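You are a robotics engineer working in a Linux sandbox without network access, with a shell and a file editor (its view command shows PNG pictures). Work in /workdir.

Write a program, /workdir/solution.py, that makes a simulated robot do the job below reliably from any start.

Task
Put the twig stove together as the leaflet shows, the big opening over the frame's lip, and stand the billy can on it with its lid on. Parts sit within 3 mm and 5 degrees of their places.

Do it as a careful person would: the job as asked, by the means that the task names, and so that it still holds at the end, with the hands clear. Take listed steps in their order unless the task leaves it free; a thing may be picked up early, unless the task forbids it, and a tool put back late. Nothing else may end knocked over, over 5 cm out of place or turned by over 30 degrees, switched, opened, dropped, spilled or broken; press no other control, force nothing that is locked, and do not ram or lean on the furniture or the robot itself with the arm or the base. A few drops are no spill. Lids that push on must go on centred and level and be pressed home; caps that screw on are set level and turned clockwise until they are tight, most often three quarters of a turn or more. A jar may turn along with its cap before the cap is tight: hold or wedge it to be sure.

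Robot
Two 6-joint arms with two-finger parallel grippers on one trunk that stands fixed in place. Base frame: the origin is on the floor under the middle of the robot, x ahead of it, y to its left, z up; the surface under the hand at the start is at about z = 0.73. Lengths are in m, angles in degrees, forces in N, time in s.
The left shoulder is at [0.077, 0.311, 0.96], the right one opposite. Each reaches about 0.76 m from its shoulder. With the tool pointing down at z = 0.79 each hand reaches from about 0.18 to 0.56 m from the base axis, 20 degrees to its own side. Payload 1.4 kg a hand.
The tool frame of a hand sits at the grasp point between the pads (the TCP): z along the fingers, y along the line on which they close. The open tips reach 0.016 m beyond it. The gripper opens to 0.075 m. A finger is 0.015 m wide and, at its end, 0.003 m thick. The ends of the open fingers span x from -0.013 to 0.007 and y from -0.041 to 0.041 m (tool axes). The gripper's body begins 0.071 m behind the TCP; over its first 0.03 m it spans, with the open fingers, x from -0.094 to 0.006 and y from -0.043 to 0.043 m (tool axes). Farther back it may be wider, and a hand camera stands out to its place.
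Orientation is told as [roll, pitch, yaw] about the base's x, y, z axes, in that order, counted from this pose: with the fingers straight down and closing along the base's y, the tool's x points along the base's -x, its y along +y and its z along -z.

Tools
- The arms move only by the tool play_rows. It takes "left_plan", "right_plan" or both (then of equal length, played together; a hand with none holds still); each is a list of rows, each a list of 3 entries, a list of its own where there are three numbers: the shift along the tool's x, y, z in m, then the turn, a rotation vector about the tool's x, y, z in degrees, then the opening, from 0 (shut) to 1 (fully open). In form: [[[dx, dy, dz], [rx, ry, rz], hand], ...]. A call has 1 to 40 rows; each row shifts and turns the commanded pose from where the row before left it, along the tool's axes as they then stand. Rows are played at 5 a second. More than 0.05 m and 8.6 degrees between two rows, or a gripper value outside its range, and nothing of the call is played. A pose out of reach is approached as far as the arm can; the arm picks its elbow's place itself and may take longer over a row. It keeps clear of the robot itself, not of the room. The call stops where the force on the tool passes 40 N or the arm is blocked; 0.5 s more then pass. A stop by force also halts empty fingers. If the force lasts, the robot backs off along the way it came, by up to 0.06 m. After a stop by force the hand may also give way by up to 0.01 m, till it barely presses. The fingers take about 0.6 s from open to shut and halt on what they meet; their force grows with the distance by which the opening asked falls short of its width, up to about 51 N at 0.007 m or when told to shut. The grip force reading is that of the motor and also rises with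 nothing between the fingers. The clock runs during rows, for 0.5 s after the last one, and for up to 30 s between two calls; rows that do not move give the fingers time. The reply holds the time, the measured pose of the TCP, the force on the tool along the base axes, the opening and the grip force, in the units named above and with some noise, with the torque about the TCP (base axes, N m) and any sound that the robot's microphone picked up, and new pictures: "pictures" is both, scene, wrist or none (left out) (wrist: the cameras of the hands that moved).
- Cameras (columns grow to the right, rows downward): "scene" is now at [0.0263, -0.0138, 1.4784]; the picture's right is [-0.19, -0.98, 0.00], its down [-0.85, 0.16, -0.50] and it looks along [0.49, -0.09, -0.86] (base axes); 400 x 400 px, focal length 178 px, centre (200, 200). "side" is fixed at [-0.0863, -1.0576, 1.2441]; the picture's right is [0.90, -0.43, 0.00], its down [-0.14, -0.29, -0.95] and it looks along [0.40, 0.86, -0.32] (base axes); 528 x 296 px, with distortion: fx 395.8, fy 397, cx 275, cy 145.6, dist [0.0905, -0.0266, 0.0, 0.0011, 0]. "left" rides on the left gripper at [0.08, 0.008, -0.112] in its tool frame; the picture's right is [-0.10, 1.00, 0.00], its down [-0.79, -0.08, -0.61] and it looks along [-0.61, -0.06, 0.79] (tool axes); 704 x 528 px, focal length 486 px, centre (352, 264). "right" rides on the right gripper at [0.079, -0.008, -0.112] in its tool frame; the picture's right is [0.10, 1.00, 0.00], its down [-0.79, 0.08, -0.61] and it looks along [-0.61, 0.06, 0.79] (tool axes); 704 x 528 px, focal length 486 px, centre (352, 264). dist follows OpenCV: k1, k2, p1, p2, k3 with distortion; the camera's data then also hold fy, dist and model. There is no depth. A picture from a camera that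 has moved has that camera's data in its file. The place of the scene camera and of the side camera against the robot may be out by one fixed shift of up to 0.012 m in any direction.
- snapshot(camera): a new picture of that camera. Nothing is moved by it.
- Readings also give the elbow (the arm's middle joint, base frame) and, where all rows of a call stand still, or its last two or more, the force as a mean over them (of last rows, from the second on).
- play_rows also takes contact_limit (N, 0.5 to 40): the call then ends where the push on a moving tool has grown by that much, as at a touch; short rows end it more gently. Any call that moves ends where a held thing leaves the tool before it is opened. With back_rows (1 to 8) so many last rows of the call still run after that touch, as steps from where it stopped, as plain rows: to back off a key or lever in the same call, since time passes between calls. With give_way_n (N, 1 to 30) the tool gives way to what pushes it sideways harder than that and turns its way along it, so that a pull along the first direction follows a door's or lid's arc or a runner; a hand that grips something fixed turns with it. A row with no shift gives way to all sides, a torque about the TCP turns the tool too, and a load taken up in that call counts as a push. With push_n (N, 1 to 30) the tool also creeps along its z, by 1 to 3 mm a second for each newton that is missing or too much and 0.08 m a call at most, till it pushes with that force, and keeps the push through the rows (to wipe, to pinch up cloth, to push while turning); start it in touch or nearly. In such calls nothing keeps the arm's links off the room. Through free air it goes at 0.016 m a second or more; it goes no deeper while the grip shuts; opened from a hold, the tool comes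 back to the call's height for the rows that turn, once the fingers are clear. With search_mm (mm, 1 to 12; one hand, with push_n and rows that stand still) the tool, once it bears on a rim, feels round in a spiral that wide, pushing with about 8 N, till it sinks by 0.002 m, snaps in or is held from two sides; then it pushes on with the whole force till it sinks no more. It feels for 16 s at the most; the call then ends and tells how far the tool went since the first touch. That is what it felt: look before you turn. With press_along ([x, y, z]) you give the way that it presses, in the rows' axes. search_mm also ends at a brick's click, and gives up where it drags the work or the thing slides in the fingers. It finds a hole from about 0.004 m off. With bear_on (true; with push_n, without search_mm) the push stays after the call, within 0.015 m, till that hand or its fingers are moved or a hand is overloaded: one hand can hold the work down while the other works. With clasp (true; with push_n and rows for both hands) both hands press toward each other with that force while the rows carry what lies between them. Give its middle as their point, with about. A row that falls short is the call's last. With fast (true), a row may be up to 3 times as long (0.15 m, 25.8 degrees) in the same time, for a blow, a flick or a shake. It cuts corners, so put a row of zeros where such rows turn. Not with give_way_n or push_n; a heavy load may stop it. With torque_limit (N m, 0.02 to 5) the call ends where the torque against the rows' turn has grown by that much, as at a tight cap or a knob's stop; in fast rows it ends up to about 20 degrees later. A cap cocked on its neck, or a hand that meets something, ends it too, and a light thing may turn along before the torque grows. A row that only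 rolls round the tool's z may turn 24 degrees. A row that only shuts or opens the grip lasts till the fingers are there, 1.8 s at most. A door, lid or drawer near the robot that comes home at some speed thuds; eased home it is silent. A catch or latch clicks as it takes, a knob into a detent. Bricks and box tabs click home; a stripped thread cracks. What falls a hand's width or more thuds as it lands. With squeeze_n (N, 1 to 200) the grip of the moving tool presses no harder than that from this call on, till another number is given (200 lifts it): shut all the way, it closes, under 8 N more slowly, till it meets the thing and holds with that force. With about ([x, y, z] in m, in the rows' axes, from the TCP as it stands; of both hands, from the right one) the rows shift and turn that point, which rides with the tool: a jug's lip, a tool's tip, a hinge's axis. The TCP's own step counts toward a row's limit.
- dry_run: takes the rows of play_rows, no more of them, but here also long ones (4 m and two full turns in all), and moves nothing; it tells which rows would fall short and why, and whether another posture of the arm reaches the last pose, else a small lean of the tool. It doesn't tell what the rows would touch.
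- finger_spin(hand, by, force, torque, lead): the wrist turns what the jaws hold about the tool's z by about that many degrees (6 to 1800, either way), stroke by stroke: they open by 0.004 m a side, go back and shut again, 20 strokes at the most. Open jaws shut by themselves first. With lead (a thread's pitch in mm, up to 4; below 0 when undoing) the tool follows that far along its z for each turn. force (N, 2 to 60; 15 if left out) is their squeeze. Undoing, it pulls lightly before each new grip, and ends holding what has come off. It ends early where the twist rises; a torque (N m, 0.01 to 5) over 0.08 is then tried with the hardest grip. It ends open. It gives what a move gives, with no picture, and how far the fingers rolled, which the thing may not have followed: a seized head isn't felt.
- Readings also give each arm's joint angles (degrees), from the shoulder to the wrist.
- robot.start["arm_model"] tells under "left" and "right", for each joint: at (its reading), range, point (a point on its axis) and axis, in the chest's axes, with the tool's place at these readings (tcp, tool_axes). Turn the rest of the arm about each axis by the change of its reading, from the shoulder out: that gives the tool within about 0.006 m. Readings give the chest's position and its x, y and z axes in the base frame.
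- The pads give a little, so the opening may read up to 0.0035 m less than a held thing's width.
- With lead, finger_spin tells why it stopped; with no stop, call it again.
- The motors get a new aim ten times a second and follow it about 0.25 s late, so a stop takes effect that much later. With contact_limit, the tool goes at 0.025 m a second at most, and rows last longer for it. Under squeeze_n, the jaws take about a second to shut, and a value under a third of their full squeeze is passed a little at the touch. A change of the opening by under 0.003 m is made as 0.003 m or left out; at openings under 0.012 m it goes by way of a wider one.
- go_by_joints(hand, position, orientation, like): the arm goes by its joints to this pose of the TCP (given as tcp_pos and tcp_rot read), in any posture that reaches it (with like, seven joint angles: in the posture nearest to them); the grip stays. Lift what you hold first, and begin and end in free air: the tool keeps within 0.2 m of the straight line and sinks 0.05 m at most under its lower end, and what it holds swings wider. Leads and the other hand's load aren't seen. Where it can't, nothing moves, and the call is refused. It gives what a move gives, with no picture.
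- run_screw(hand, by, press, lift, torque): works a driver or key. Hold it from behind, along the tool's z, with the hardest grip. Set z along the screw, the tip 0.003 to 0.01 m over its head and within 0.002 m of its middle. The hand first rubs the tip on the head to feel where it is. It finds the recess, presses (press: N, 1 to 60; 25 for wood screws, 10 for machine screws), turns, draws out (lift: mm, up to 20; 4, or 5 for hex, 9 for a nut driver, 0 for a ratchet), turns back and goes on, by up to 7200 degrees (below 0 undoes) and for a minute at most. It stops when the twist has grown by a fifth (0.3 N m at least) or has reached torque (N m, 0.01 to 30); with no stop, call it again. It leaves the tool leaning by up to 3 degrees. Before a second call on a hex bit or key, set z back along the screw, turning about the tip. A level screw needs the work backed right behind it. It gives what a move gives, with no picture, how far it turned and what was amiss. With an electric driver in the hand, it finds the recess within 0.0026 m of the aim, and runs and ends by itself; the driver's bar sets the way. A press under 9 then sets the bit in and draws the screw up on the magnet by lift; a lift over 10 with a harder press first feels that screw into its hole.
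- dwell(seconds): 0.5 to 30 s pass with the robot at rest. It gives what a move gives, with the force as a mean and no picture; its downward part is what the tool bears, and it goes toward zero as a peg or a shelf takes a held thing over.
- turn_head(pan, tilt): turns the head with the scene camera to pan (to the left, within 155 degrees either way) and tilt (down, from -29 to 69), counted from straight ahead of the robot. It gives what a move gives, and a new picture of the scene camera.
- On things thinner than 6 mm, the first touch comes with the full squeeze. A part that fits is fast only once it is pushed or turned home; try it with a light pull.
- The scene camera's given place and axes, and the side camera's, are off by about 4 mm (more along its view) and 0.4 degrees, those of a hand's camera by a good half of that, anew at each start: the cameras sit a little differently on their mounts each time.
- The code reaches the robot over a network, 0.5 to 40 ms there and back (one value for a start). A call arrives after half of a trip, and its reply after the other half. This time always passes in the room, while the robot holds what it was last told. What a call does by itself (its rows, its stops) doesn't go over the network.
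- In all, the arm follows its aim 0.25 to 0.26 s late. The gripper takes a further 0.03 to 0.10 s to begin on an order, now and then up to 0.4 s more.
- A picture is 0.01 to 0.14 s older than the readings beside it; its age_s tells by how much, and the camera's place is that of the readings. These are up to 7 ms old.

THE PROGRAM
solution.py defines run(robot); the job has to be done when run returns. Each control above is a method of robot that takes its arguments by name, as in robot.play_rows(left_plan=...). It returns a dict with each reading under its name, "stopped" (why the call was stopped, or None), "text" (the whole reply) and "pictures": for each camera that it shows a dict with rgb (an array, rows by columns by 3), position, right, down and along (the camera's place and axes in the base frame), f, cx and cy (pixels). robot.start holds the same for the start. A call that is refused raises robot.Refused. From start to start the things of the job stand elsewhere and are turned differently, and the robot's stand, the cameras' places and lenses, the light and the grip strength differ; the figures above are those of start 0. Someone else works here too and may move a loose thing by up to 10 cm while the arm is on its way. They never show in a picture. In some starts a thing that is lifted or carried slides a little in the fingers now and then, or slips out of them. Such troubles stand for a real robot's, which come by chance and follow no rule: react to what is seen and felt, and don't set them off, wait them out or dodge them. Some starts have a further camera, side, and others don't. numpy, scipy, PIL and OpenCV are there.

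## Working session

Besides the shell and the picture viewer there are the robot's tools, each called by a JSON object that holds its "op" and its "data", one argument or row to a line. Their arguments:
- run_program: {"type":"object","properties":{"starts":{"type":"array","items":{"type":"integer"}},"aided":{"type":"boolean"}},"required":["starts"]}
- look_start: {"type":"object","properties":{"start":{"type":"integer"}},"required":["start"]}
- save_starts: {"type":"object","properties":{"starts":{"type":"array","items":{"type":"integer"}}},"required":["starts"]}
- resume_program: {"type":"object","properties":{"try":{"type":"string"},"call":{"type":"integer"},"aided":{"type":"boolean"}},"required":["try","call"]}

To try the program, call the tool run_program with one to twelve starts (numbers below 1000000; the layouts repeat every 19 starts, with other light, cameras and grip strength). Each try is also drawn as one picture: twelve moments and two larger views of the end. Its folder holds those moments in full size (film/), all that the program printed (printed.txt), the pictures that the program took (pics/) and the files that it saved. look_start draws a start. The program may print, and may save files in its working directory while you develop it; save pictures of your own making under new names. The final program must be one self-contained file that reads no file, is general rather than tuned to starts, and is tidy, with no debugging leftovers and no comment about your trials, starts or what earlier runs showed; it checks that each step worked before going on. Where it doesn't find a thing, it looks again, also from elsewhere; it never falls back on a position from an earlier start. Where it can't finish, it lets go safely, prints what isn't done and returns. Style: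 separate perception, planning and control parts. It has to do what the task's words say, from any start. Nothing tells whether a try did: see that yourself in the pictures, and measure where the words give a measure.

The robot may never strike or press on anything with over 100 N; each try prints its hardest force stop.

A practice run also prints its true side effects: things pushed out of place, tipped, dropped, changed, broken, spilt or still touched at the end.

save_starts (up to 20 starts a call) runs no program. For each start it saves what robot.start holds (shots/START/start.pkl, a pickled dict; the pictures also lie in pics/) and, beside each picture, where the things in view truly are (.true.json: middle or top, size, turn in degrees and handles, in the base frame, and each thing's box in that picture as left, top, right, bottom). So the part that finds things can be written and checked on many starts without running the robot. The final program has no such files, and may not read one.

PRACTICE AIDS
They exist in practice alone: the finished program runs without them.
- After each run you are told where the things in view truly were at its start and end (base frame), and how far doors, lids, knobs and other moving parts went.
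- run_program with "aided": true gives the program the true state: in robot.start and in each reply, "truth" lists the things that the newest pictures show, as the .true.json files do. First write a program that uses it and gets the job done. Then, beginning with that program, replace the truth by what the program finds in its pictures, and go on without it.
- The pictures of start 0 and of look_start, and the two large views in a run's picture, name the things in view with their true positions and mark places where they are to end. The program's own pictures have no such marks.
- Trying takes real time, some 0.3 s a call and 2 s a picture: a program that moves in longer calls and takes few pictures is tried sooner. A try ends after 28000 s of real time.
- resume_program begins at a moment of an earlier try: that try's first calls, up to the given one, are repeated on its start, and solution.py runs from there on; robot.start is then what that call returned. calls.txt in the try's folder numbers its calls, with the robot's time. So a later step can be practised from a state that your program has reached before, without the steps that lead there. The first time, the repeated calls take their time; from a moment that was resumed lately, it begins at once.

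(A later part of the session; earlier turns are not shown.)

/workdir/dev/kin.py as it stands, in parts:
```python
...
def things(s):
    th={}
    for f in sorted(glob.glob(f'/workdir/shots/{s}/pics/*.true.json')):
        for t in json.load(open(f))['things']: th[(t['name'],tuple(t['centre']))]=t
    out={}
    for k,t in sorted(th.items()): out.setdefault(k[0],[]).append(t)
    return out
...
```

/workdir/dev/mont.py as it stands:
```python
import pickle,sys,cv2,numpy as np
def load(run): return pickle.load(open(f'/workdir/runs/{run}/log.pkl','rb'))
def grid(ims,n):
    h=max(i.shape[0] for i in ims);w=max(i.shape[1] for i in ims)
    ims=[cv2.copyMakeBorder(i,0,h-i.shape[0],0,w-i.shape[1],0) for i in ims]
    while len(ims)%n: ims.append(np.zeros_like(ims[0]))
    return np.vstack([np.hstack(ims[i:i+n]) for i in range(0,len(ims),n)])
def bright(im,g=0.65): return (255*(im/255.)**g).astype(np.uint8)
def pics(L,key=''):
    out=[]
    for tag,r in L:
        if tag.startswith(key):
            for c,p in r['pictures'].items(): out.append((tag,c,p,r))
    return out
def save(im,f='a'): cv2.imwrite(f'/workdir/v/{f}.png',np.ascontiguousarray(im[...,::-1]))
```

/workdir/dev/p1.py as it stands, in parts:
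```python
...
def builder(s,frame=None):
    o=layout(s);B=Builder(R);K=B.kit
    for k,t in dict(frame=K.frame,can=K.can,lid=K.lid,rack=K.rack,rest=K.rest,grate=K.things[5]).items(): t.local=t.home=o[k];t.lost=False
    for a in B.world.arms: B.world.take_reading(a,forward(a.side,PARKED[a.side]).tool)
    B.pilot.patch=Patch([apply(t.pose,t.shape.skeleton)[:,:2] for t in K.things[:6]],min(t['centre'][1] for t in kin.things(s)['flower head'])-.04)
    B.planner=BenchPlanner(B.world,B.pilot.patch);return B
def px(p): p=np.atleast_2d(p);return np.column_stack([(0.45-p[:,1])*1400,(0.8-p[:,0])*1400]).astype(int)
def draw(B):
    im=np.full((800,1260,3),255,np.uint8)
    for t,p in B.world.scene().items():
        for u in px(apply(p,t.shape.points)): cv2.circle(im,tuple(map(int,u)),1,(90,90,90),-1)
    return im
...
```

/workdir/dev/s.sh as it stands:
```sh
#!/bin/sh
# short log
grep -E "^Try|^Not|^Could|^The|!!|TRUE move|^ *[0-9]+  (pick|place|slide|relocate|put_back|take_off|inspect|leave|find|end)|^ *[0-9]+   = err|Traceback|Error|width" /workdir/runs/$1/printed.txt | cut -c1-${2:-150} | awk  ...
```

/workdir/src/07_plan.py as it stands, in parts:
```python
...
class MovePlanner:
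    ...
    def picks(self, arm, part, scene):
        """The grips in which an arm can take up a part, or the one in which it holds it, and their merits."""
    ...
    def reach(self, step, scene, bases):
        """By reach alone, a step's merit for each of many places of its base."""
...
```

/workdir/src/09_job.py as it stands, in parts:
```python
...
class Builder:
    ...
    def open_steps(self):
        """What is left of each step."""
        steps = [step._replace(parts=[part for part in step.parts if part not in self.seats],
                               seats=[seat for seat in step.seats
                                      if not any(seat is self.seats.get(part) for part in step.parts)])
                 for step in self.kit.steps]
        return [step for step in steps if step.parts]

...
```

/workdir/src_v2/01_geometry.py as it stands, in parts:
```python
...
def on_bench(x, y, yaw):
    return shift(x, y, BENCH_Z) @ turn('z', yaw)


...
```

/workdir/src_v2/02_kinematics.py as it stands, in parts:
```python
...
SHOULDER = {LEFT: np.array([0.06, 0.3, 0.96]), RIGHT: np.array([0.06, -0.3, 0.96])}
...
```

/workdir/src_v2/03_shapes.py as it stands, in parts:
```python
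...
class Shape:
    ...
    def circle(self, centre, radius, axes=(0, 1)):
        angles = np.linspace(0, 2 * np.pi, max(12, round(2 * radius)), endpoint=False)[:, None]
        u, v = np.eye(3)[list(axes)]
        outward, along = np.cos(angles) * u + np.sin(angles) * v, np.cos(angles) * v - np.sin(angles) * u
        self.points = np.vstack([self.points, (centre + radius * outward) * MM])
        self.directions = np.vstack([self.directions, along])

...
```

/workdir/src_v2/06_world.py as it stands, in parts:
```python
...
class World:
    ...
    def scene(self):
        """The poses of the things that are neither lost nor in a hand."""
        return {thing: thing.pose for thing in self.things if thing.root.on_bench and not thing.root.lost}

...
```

```bash
cd /workdir; grep -v '#[0-9]' runs/019_start0/printed.txt | cut -c1-190 | head -230
```

```text
   3  find frame
  15  find lid
  19  find billy can
  30  find plate holder
  40  find bar rest
  47  find grate
  81  slide frame by right/frame m15 d[-72.  36.] r-10
  81   grasp right frame tilt20
  81    hover right tilt20 66.0 533.3
  91    settle 1 moves -> 1.1
  95    settle 4 moves -> 0.8
  98    width 14.1
 103   TRUE move of stove frame [-62.  25.   0.] -79.0
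 105   TRUE move of stove frame [-7.  5.  0.] -79.0
 107   dragged [3.1 1.4 1. ] [ 0.8 -0.1 -0.7]
 110  relocate frame 
 114  pick right grate tilt20
 114   grasp right grate tilt20
 114    hover right tilt20 30.0 373.3
 121    settle 5 moves -> 0.3
 122    settle 1 moves -> 1.1
 124    width 6.7
 127  place right grate  at[ 0.  0. 12.]
 127   hover right tilt20 100.0 0.0
 145   = err [ -2.6   3.6 114.3] [ 0.9  0.4 -0.3] TRUE [ -2.1   2.1 113.2] yaw 0 tilt 1 
 145   align right grate frame at[ 0.  0. 12.] 88.0
 147    settle 2 moves -> 0.8
 150    = err [-0.3 -0.3 98.9] [0.  0.2 0.3] TRUE [-0.5 -0.2 98.2] yaw 0 tilt 0 
 155    settle 6 moves -> 1.3
 158   sink from [-0.2  1.1 92.1] to 80: 1.1,-1.2,89.0/1.9 0.6,-1.7,86.1/4.0 -0.5,0.5,77.1/-0.0
 158   seat right grate  at[ 0.  0. 12.]
 167    sink from [-0.5  0.5 77.1] to 0: 0.6,0.3,59.9/2.8 0.5,0.2,39.0/1.9 0.7,-0.3,19.2/2.1 0.9,-0.3,0.3/3.2 0.5,-0.7,0.2/4.7 0.1,-0.9,0.3/6.3 0.3,-1.0,0.3/7.8 0.6,-0.9,0.4/9.6
 170    = err [ 1.2 -1.2  1.1] [-0.3 -0.2  0.4] TRUE [ 1.3 -1.6  0.2] yaw 0 tilt 0 
 176    settle 6 moves -> 0.8
 180    sink from [-0.4 -0.7  4.5] to 0: 0.5,-1.1,1.3/2.6 0.2,-1.1,1.2/5.1 0.8,-1.0,1.0/7.4 -0.2,-1.2,0.6/9.2
 185    = err [ 0.6 -0.9  0.9] [-0.3 -0.1 -0. ] TRUE [ 1.3 -1.6  0.2] yaw 0 tilt 0 
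 188   bed True [ 0.4 -0.7  0.2]
 193   = err [ 0.6 -0.8  0.5] [-0.  -0.2  0. ] TRUE [ 0.5 -0.4  0.2] yaw 0 tilt 0 
 193  pick left vent plate tilt43
 193   grasp left vent plate tilt43
 193    hover left tilt43 34.0 320.0
 200    settle 1 moves -> 1.1
 203    settle 1 moves -> 0.8
 206    width 2.2
 212  place left vent plate  at[ 0. 52. 12.]
 212   hover left tilt43 100.0 0.0
 238   = err [ -3.9   2.4 119.1] [-0.   0.8  0.6] TRUE [ -4.9   4.3 118. ] yaw 1 tilt 1 
 238   align left vent plate frame at[ 0. 52. 12.] 88.0
 244    settle 3 moves -> 1.5
 248    = err [-1.   1.5 97.3] [ 0.  -0.1  0.3] TRUE [-1.4  1.6 97. ] yaw 0 tilt 0 
 256    settle 6 moves -> 2.5
 259   sink from [-1.5 -1.9 90.7] to 80: 2.4,2.5,89.3/3.7 4.1,4.2,86.5/5.8
 259   align left vent plate frame at[ 0. 52. 12.] 88.0
 264    settle 3 moves -> 2.8
 269    = err [-1.  -2.  93.6] [-0.4  0.4 -0.1] TRUE [-1.  -1.6 93. ] yaw 0 tilt 1 
 274    settle 2 moves -> 0.3
 278   sink from [ 0.  -0.2 92.6] to 80: 0.6,-0.1,84.7/-2.9 0.4,0.5,84.4/1.8 0.2,-0.4,75.0/-2.6
 278   seat left vent plate  at[ 0. 52. 12.]
 287    sink from [ 0.2 -0.4 75. ] to 0: -0.0,0.2,57.8/2.8 -0.2,0.4,37.9/2.9 0.6,0.8,18.8/3.8 1.0,1.7,-0.3/4.7
 292    = err [ 0.2 -0.1  0.5] [ 0.2 -0.  -0. ] TRUE [-0.6  0.4  0. ] yaw 0 tilt 0 
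 298   bed True [ 0.1 -0.   0.1]
 302   = err [ 0.3 -0.   0. ] [ 0.1 -0.  -0. ] TRUE [-0.6  0.4  0. ] yaw 0 tilt 0 
 303  pick left vent plate tilt20
 303   grasp left vent plate tilt20
 303    hover left tilt20 34.0 320.0
 308    settle 1 moves -> 1.4
 311    settle 1 moves -> 1.5
 315    width 2.2
 321  place left vent plate  at[-52.   0.  12.]
 321   hover left tilt20 100.0 0.0
 357   = err [ -6.3   5.4 113.3] [ 1.1  3.4 -0.6] TRUE [ -2.8   5.2 113. ] yaw 0 tilt 4 
 357   align left vent plate frame at[-52.   0.  12.] 88.0
 360    settle 1 moves -> 1.1
 364    = err [-1.1 -0.5 95.8] [0.4 0.3 0.2] TRUE [-0.6  0.7 95. ] yaw 0 tilt 0 
 373    settle 6 moves -> 2.1
 384   sink from [ 1.4 -1.5 93.6] to 80: 0.3,-0.3,87.7/-0.9 0.3,0.4,80.5/-3.1 0.1,0.5,80.3/-1.5 0.1,0.4,80.1/-0.1 0.9,0.7,75.0/-3.8
 384   seat left vent plate  at[-52.   0.  12.]
 397    sink from [ 0.9  0.7 75. ] to 0: -0.0,-1.4,54.7/-0.3 0.5,-0.9,34.2/-0.8 0.8,-1.1,15.1/0.1 1.0,-1.5,-0.6/0.8
 402    = err [-0.5 -1.2  0.4] [-0.6 -0.1 -0.1] TRUE [-0.6  0.7  0. ] yaw 0 tilt 1 
 406   bed True [-0.2 -0.1  0.1]
 410   = err [-0.2 -0.2 -0.3] [-0.  -0.1 -0.2] TRUE [-0.8 -0.3  0. ] yaw 0 tilt 0 
 410  pick left vent plate tilt43
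 410   grasp left vent plate tilt43
 410    hover left tilt43 34.0 320.0
 416    settle 1 moves -> 1.0
 422    width 2.2
 428  place left vent plate  at[52. -0. 12.]
 428   hover left tilt43 100.0 0.0
 462   = err [ -8.6   1.  107.1] [ 1.   2.1 -0.8] TRUE [ -6.4   1.9 106. ] yaw -1 tilt 2 
 462   align left vent plate frame at[52. -0. 12.] 88.0
 468    settle 3 moves -> 2.2
 472    = err [  0.8   0.2 103.2] [-0.1 -0.5  0.2] TRUE [  0.7   1.5 103. ] yaw 0 tilt 1 
 478    settle 3 moves -> 0.6
 485   sink from [ 0.3 -0.5 90.8] to 80: 0.1,-1.5,88.8/3.1 0.2,-0.2,84.4/3.6 -0.2,-1.6,82.3/6.6
 485   align left vent plate frame at[52. -0. 12.] 88.0
 489    settle 2 moves -> 0.7
 492    = err [-0.9 -0.1 98.7] [ 0.  -0.  -0.1] TRUE [-0.3  1.7 98. ] yaw 0 tilt 0 
 502    settle 6 moves -> 1.2
 508   sink from [ 0.2 -1.1 90.3] to 80: -0.3,-0.3,85.8/0.5 -0.1,-0.6,82.9/2.6 -0.1,-0.7,75.8/-0.3
 508   seat left vent plate  at[52. -0. 12.]
 528    sink from [-0.1 -0.7 75.8] to 0: -0.2,-0.7,55.8/0.0 -0.1,-0.8,37.1/1.3 0.6,-1.3,19.2/3.4 0.5,-1.9,0.6/4.8 0.6,-1.8,0.6/6.6 0.7,-1.6,0.3/8.3 0.7,-1.6,0.2/9.8 1.0,-1.4,-0.1/11.0
 532    = err [ 0.6 -0.6  0.1] [-0.2 -0.1 -0. ] TRUE [0.5 0.5 0. ] yaw 0 tilt 0 
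 539   bed True [ 0.2 -0.   0. ]
 544   = err [ 0.5 -0.1  0.1] [-0.3 -0.1  0.1] TRUE [0.5 0.5 0. ] yaw 0 tilt 0 
 544  pick left feed plate tilt20
 544   grasp left feed plate tilt20
 544    hover left tilt20 34.0 320.0
 550    settle 1 moves -> 1.3
 554    settle 1 moves -> 1.2
 557    width 1.9
 562  place left feed plate  at[  0. -52.  12.]
 562   hover left tilt20 100.0 0.0
 586   = err [  2.9   2.8 119.3] [0.1 0.  0.3] TRUE [  2.1   3.  119. ] yaw 0 tilt 0 
 586   align left feed plate frame at[  0. -52.  12.] 88.0
 589    settle 2 moves -> 0.7
 595    = err [ 0.3 -0.6 95.8] [-0.1  0.1  0. ] TRUE [-0.6 -0.5 95. ] yaw 0 tilt 0 
 602    settle 6 moves -> 0.7
 606   sink from [ 0.3  0.5 92.7] to 80: 0.2,-0.5,86.2/-1.4 -0.0,-0.0,82.4/-0.3 0.5,0.2,79.2/0.2
 606   seat left feed plate  at[  0. -52.  12.]
 616    sink from [ 0.5  0.2 79.2] to 0: 1.1,-0.8,58.0/-1.2 0.4,1.0,39.3/0.0 0.7,0.1,19.6/0.3 0.5,0.5,0.1/0.9 0.4,0.5,-0.4/1.7
 621    = err [ 0.  -0.6  0.4] [ 0.  -0.1 -0.1] TRUE [-0.4  0.5  0. ] yaw 0 tilt 0 
 626   bed True [-0.  -0.1  0.1]
 631   = err [-0.4 -0.2  0.1] [-0.1 -0.4 -0.1] TRUE [-0.4  0.5  0. ] yaw 0 tilt 0 
 631  pick left pot bar tilt36
 631   grasp left pot bar tilt36
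 631    hover left tilt36 26.0 293.3
 637    settle 1 moves -> 0.6
 643    width 1.5
 647  place left pot bar  at[  0.  24. 104.]
 647   hover left tilt36 26.0 0.0
 671   = err [-4.9  0.7 45.5] [-1.1 -0.4 -0.8] TRUE [-3.9  1.  45. ] yaw -1 tilt 0 
 671   align left pot bar frame at[  0.  24. 104.] 14.0
 674    settle 1 moves -> 0.9
 680    = err [ 0.3 -0.9 22.6] [-0.2 -0.6  0.2] TRUE [ 0.8 -0.9 23. ] yaw 0 tilt 1 
 682    settle 1 moves -> 0.6
 686   sink from [ 0.2 -0.4 17.1] to 6: -0.4,0.8,8.5/-3.6 0.2,0.6,8.4/0.2 -0.6,0.3,3.8/-0.7
 686   seat left pot bar  at[  0.  24. 104.]
 689    sink from [-0.6  0.3  3.8] to 0: 0.1,-0.3,1.0/2.3 -0.5,-0.5,-0.0/3.6
 694    = err [-0.3 -0.8 -0.2] [-0.3  0.2  0. ] TRUE [1. 0. 0.] yaw 0 tilt 1 
 699   bed True [-0.2 -0.1 -0. ]
 703   = err [ 0.1 -0.6  0.1] [-1.5 -0.1  0.1] TRUE [1. 0. 0.] yaw 0 tilt 0 
 703  pick left pot bar tilt20
 703   grasp left pot bar tilt20
 703    hover left tilt20 26.0 293.3
 712    settle 1 moves -> 0.8
 718    width 1.5
 722  place left pot bar  at[  0. -24. 104.]
 722   hover left tilt20 26.0 0.0
 743   = err [-5.3  2.2 45.3] [-0.5 -0.3 -0.7] TRUE [-4.6  2.  45. ] yaw -1 tilt 0 
 743   align left pot bar frame at[  0. -24. 104.] 14.0
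 747    settle 1 moves -> 0.8
 752    = err [ 0.7  0.3 20.4] [ 0.3 -0.7  0.1] TRUE [ 1.1 -0.1 20. ] yaw 0 tilt 1 
 756    settle 2 moves -> 0.2
 761   sink from [-0.   0.1 18.3] to 6: 0.2,0.5,12.5/-0.8 -0.1,-0.8,9.0/0.7 -0.8,-0.4,6.2/2.2 0.1,0.3,5.2/2.7
 761   seat left pot bar  at[  0. -24. 104.]
 763    sink from [0.1 0.3 5.2] to 0: 0.3,0.4,3.8/5.1
 769    = err [ 0.5 -0.2  4.4] [-0.   0.  -0.1] TRUE [ 1.1 -0.1  4. ] yaw 0 tilt 1 
 772    sink from [ 0.5 -0.2  4.4] to 0: 0.3,-0.1,-0.3/1.0
 778    = err [ 0.6 -0.1  0.1] [ 0.3 -0.1 -0.1] TRUE [ 1.1 -0.1  0. ] yaw 0 tilt 1 
 783   bed True [ 0.4 -0.   0. ]
 789   = err [ 0.2 -0.4  0.1] [-0.9  0.   0. ] TRUE [ 1.1 -0.1  0. ] yaw 0 tilt 0 
 789  pick right billy can tilt28
 789   grasp right billy can tilt28
 789    hover right tilt28 34.0 373.3
 797    settle 1 moves -> 0.2
 801    width 4.4
 805  place right billy can  at[  0.   0. 128.]
 805   hover right tilt28 12.0 0.0
 838   = err [-5.2  0.8 27.1] [4.  4.6 0.6] TRUE [-4.1 -1.8 25. ] yaw 0 tilt 6 [0, 0]
 838   align right billy can frame at[  0.   0. 128.] 0.0
 840    settle 1 moves -> 1.4
 845    = err [ 0.3 -2.2 10.7] [0.  0.  0.1] TRUE [-0.2 -2.2 10. ] yaw -1 tilt 0 [0, 0]
 847    settle 1 moves -> 0.3
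 849   sink from [-0.1  0.2  3.8] to 3: -1.0,1.6,1.3/-0.4
 849   seat right billy can  at[  0.   0. 128.]
 850    sink from [-1.   1.6  1.3] to 0: -0.7,1.4,1.1/2.4
 857    = err [-0.9  0.4  0.9] [0.6 0.2 0.1] TRUE [-1.8  0.1  0. ] yaw -1 tilt 1 [0, 0]
 861   bed True [-0.9  0.4  0.2]
 866   = err [-1.1  0.7  0.3] [0.  0.4 0.1] TRUE [-1.8  0.1  0. ] yaw -1 tilt 0 [0, 2]
 866  inspect
 893   = err [ 0.6 -0.9  0.4] [-0.1 -0.1  0.1] TRUE [-0.5  0.4  0.2] yaw 0 tilt 0 
 893   = err [ 0.3 -0.   0.1] [ 0.2  0.  -0. ] TRUE [ 0.6 -0.4  0. ] yaw 0 tilt 0 
 893   = err [-0.1 -0.2 -0.3] [-0.  -0.1 -0.2] TRUE [-0.2  0.5  0. ] yaw 0 tilt 0 
 893   = err [ 0.6 -0.1  0.1] [-0.2 -0.   0.1] TRUE [0.5 0.5 0. ] yaw 0 tilt 0 
 893   = err [-0.5 -0.3  0.1] [-0.1 -0.4 -0.1] TRUE [-0.4  0.5  0. ] yaw 0 tilt 0 
 893   = err [ 0.2 -0.1  0.1] [-1.4  0.1 -0.1] TRUE [-1.1  0.1  0. ] yaw 0 tilt 2 
 893   = err [ 0.1 -0.3 -0. ] [ 0.9  0.1 -0.2] TRUE [-0.8  0.9  0. ] yaw 0 tilt 0 
 893   = err [-1.   0.2  0.3] [ 0.   0.  -0.1] TRUE [-1.8  0.1  0. ] yaw -1 tilt 0 [0, 2]
 894  pick right lid tilt28
 894   grasp right lid tilt28
 894    hover right tilt28 30.0 586.7
 900    settle 3 moves -> 0.8
 903    settle 2 moves -> 1.2
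 905    width 18.5
 908  place right lid  at[ 0.  0. 61.]
 908   hover right tilt28 19.0 0.0
 935   = err [-2.2  1.5 36.6] [-0.2  0.6  0. ] TRUE [-2.   1.4 37. ] yaw 11 tilt 1 [0, 2]
 935   align right lid billy can at[ 0.  0. 61.] 7.0
 938    settle 1 moves -> 1.0
 942    = err [-1.3  1.7 14.3] [-0.1  0.1  0. ] TRUE [-0.6  1.5 14. ] yaw 10 tilt 0 [0, 2]
 950    settle 6 moves -> 2.7
 951   sink from [-2.5 -0.   7.4] to 3: -0.0,-0.4,2.6/0.3
 951   seat right lid  at[ 0.  0. 61.]
 955    sink from [-0.  -0.4  2.6] to 0: 1.3,-0.1,0.7/2.0 1.1,-0.5,0.5/3.8
 961    = err [0.2 1.  1.1] [ 0.2 -0.8  0. ] TRUE [0.2 0.9 1. ] yaw 10 tilt 0 [1, 1]
 964   bed True [0.1 0.4 0.3]
 969   = err [0.2 0.8 0.2] [ 0.4 -0.6  0. ] TRUE [0.2 0.9 0. ] yaw 10 tilt 0 [1, 1]
 969  inspect
 993   = err [ 0.6 -0.9  0.4] [-0.1 -0.1  0. ] TRUE [-0.5  0.4  0.2] yaw 0 tilt 0 
 993   = err [ 0.3 -0.   0.1] [ 0.2  0.  -0. ] TRUE [ 0.6 -0.4  0. ] yaw 0 tilt 0 
 993   = err [-0.1 -0.2 -0.4] [-0.  -0.1 -0.2] TRUE [-0.3 -0.5  0. ] yaw 0 tilt 0 
 993   = err [ 0.6 -0.1  0.1] [-0.2 -0.   0.1] TRUE [0.5 0.5 0. ] yaw 0 tilt 0 
 993   = err [-0.5 -0.2  0. ] [-0.1 -0.4 -0.1] TRUE [-0.4  0.5  0. ] yaw 0 tilt 0 
 993   = err [ 0.5 -0.2 -0.1] [-0.3 -0.1  0. ] TRUE [-1.1  0.1  0. ] yaw 0 tilt 1 
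 993   = err [ 0.3 -0.1  0.2] [ 1.9 -0.2  0.1] TRUE [-0.8  0.9  0. ] yaw 0 tilt 1 
 993   = err [-0.8  0.7 -0. ] [-0.  -0.8 -0.7] TRUE [-1.6  1.1  0. ] yaw -1 tilt 0 [1, 1]
 993   = err [-0.2  0.9 -0.1] [ 0.6 -0.4  0. ] TRUE [-0.9 -0.3  0. ] yaw -50 tilt 0 [1, 1]
 993  leave
The stove is built.
1000  end
```

```bash
cd /workdir; dev/s.sh 019_start15 | head -50; cat dev/lay.py dev/lib.py
```

```text
   3  find frame
  17  find lid
  20  find billy can
  30  find plate holder
  41  find bar rest
  48  find grate
  96  slide frame by right/frame m13 d[-48. -24.] r10
 116    width 13.8
 119   TRUE move of stove frame [-43. -19.   0.] -62.0
 121   TRUE move of stove frame [-5. -4.  0.] -61.0
 124  relocate frame 
 145  pick right grate tilt36
 158    width 6.7
 161  place right grate  at[ 0.  0. 12.]
 280   = err [ 1.5 -0.9  0.6] [-0.2  0.   0.1] TRUE [1.5 0.  0.2] yaw 0 tilt 0 
Trying again: the grate is not seated.
 310  pick right grate tilt36
 335    width 6.7
 341   TRUE move of stove frame [-6. -3.  0.] -61.0
 342  place right grate  at[ 0.  0. 12.]
 454   = err [ 0.3 -0.5  0.4] [-0.3  0.1 -0. ] TRUE [ 0.1 -0.4  0.2] yaw 0 tilt 0 
Trying again: no arm can take the vent plate to its place.
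Trying again: no arm can take the vent plate to its place.
Trying again: no arm can take the vent plate to its place.
Trying again: no arm can take the vent plate to its place.
Trying again: no arm can take the vent plate to its place.
Trying again: no arm can take the vent plate to its place.
Trying again: no arm can take the vent plate to its place.
Trying again: no arm can take the vent plate to its place.
Trying again: no arm can take the vent plate to its place.
Trying again: no arm can take the vent plate to its place.
Trying again: no arm can take the vent plate to its place.
Trying again: no arm can take the vent plate to its place.
Trying again: no arm can take the vent plate to its place.
Trying again: no arm can take the vent plate to its place.
Trying again: no arm can take the vent plate to its place.
Trying again: no arm can take the vent plate to its place.
1276  leave
Not done; not in place: vent plate, vent plate, vent plate, feed plate, pot bar, pot bar, billy can, lid.
1297  end
from lib import *
import kin
def layout(s):
    T=kin.things(s);o={}
    for k,n in(('frame','stove frame'),('grate','fire grate'),('can','billy can'),('lid','billy lid'),('rack','feed plate')): o[k]=truth_pose(T[n][0])
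    b=T['pot bar'];o['rest']=on_bench(*np.mean([x['centre'][:2] for x in b],0),b[0]['yaw'])
    return o
SH=dict(frame=FRAME,grate=GRATE,can=CAN,lid=LID,rack=RACK,rest=REST)
import glob,sys,time,pickle
sys.path.insert(0,'/workdir/dev')
import mont
for _f in sorted(glob.glob('/workdir/src/0*.py')): exec(compile(open(_f).read(),_f,'exec'))
np.set_printoptions(suppress=True,precision=3,linewidth=170)
def rd(r,h): return pose(Rotation.from_euler('xyz',r[h+'_tcp_rot'],degrees=True).as_matrix(),r[h+'_tcp_pos'])@TOOL_DOWN
def overlay(pic,free,items,s=2,blocked=lambda p:np.zeros(len(p),bool)):
    im=cv2.resize(mont.bright(pic['rgb']),None,fx=s,fy=s,interpolation=cv2.INTER_CUBIC)
    for place,members in items:
        e=visible_edges(pic,free,place,members,blocked)
        for u,k in zip(e.pixels,e.normals):
            t=np.array([-k[1],k[0]]);a=((u+t+.5)*s-.5)*16;b=((u-t+.5)*s-.5)*16
            cv2.line(im,tuple(map(int,a)),tuple(map(int,b)),(255,0,0),1,cv2.LINE_AA,4)
    return im
OFF={'stove frame':(0,-.018),'billy can':(.0205,0),'feed plate':(0,-.0769)}
def truth_pose(t): 
    return on_bench(*t['centre'][:2],t['yaw'])@shift(*(-np.array(OFF.get(t['name'],(0,0)))))
I4=np.eye(4)
GROUP={'stove frame':[(FRAME,I4)],'fire grate':[(GRATE,I4)],'billy can':[(CAN,I4)],'billy lid':[(LID,I4)],
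 'plate holder':[(RACK,I4)]+[(VENT_PLATE if k else FEED_PLATE,RACK_SLOTS[k]) for k in range(4)],'bar rest':[(REST,I4)]+[(BAR,s) for s in REST_SLOTS]}
```

```bash
cd /workdir/dev; export OMP_NUM_THREADS=1; cat > p2.py <<'E'
from p1 import *
ims=[]
for s in range(19):
    B=builder(s);im=draw(B);P=B.pilot.patch
    for side in SHOULDER: cv2.circle(im,tuple(map(int,px(SHOULDER[side][:2])[0])),int(.56*1400),(200,200,255),2)
    cv2.putText(im,str(s),(20,90),0,3,(0,0,0),5)
    ims.append(cv2.resize(im,None,fx=.3,fy=.3,interpolation=cv2.INTER_AREA))
ims.append(ims[0]*0+255)
mont.save(np.vstack([np.hstack(ims[k:k+4]) for k in range(0,20,4)]))
E
python3 p2.py; grep -n "def save" -A4 mont.py
```

```text
15:def save(im,f='a'): cv2.imwrite(f'/workdir/v/{f}.png',np.ascontiguousarray(im[...,::-1]))
```

View /workdir/v/a.png

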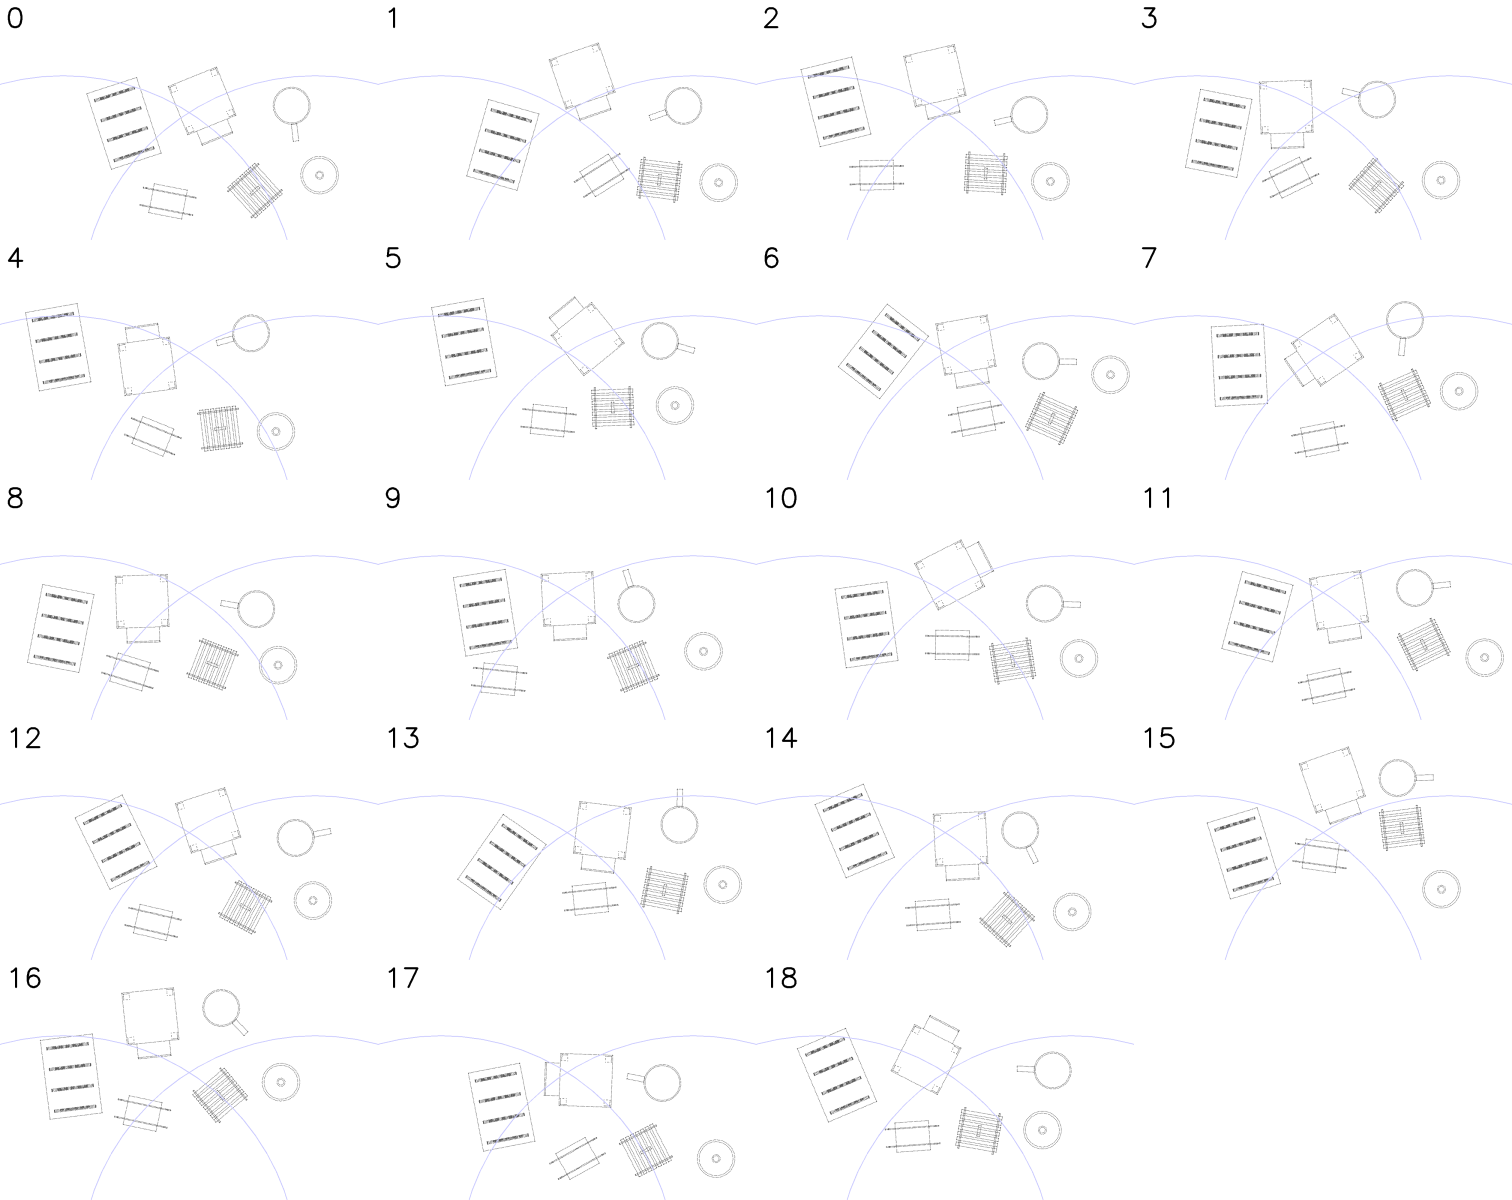

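```bash
cd /workdir/dev; export OMP_NUM_THREADS=1; cat > p3.py <<'E'
from p1 import *
ims=[]
for s in (15,5):
  B=builder(s);K=B.kit;P=B.planner;sc=B.world.scene();steps=B.open_steps()
  print([[round(P.picks(a,p,sc)[1].max(initial=0),1) for a in B.world.arms] for p in K.things[5:]])
  xs,ys,ts=np.arange(.3,.7,.02),np.arange(-.25,.25,.02),np.arange(0,360,15)
  places=np.array([on_bench(x,y,t) for x in xs for y in ys for t in ts])
  ms=[P.reach(st,sc,places) for st in steps[:4]]
  for m in (np.min(ms,0),):
    im=draw(B);m=m.reshape(len(xs),len(ys),-1).max(2)
    for i,x in enumerate(xs):
      for j,y in enumerate(ys):
        v=m[i,j]
        if v>0: cv2.putText(im,'%d'%v,tuple(map(int,px(np.array([x,y]))[0]+(-10,5))),0,.5,(0,160,0) if v>7 else (255,0,0),1)
    ims.append(im[:,200:1060])
mont.save(np.hstack(ims))
E
time python3 p3.py
```

```text
[[np.float64(0.0), np.float64(15.8)], [np.float64(16.0), np.float64(12.3)], [np.float64(16.0), np.float64(8.0)], [np.float64(16.0), np.float64(0.0)], [np.float64(15.8), np.float64(0.0)], [np.float64(15.8), np.float64(15.8)], [np.float64(8.5), np.float64(15.2)]]
[[np.float64(14.8), np.float64(16.0)], [np.float64(16.0), np.float64(0.0)], [np.float64(16.0), np.float64(0.0)], [np.float64(15.6), np.float64(0.0)], [np.float64(0.0), np.float64(0.0)], [np.float64(16.0), np.float64(16.0)], [np.float64(16.0), np.float64(15.8)]]
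real	0m17.023s
user	0m11.757s
sys	0m5.119s
```

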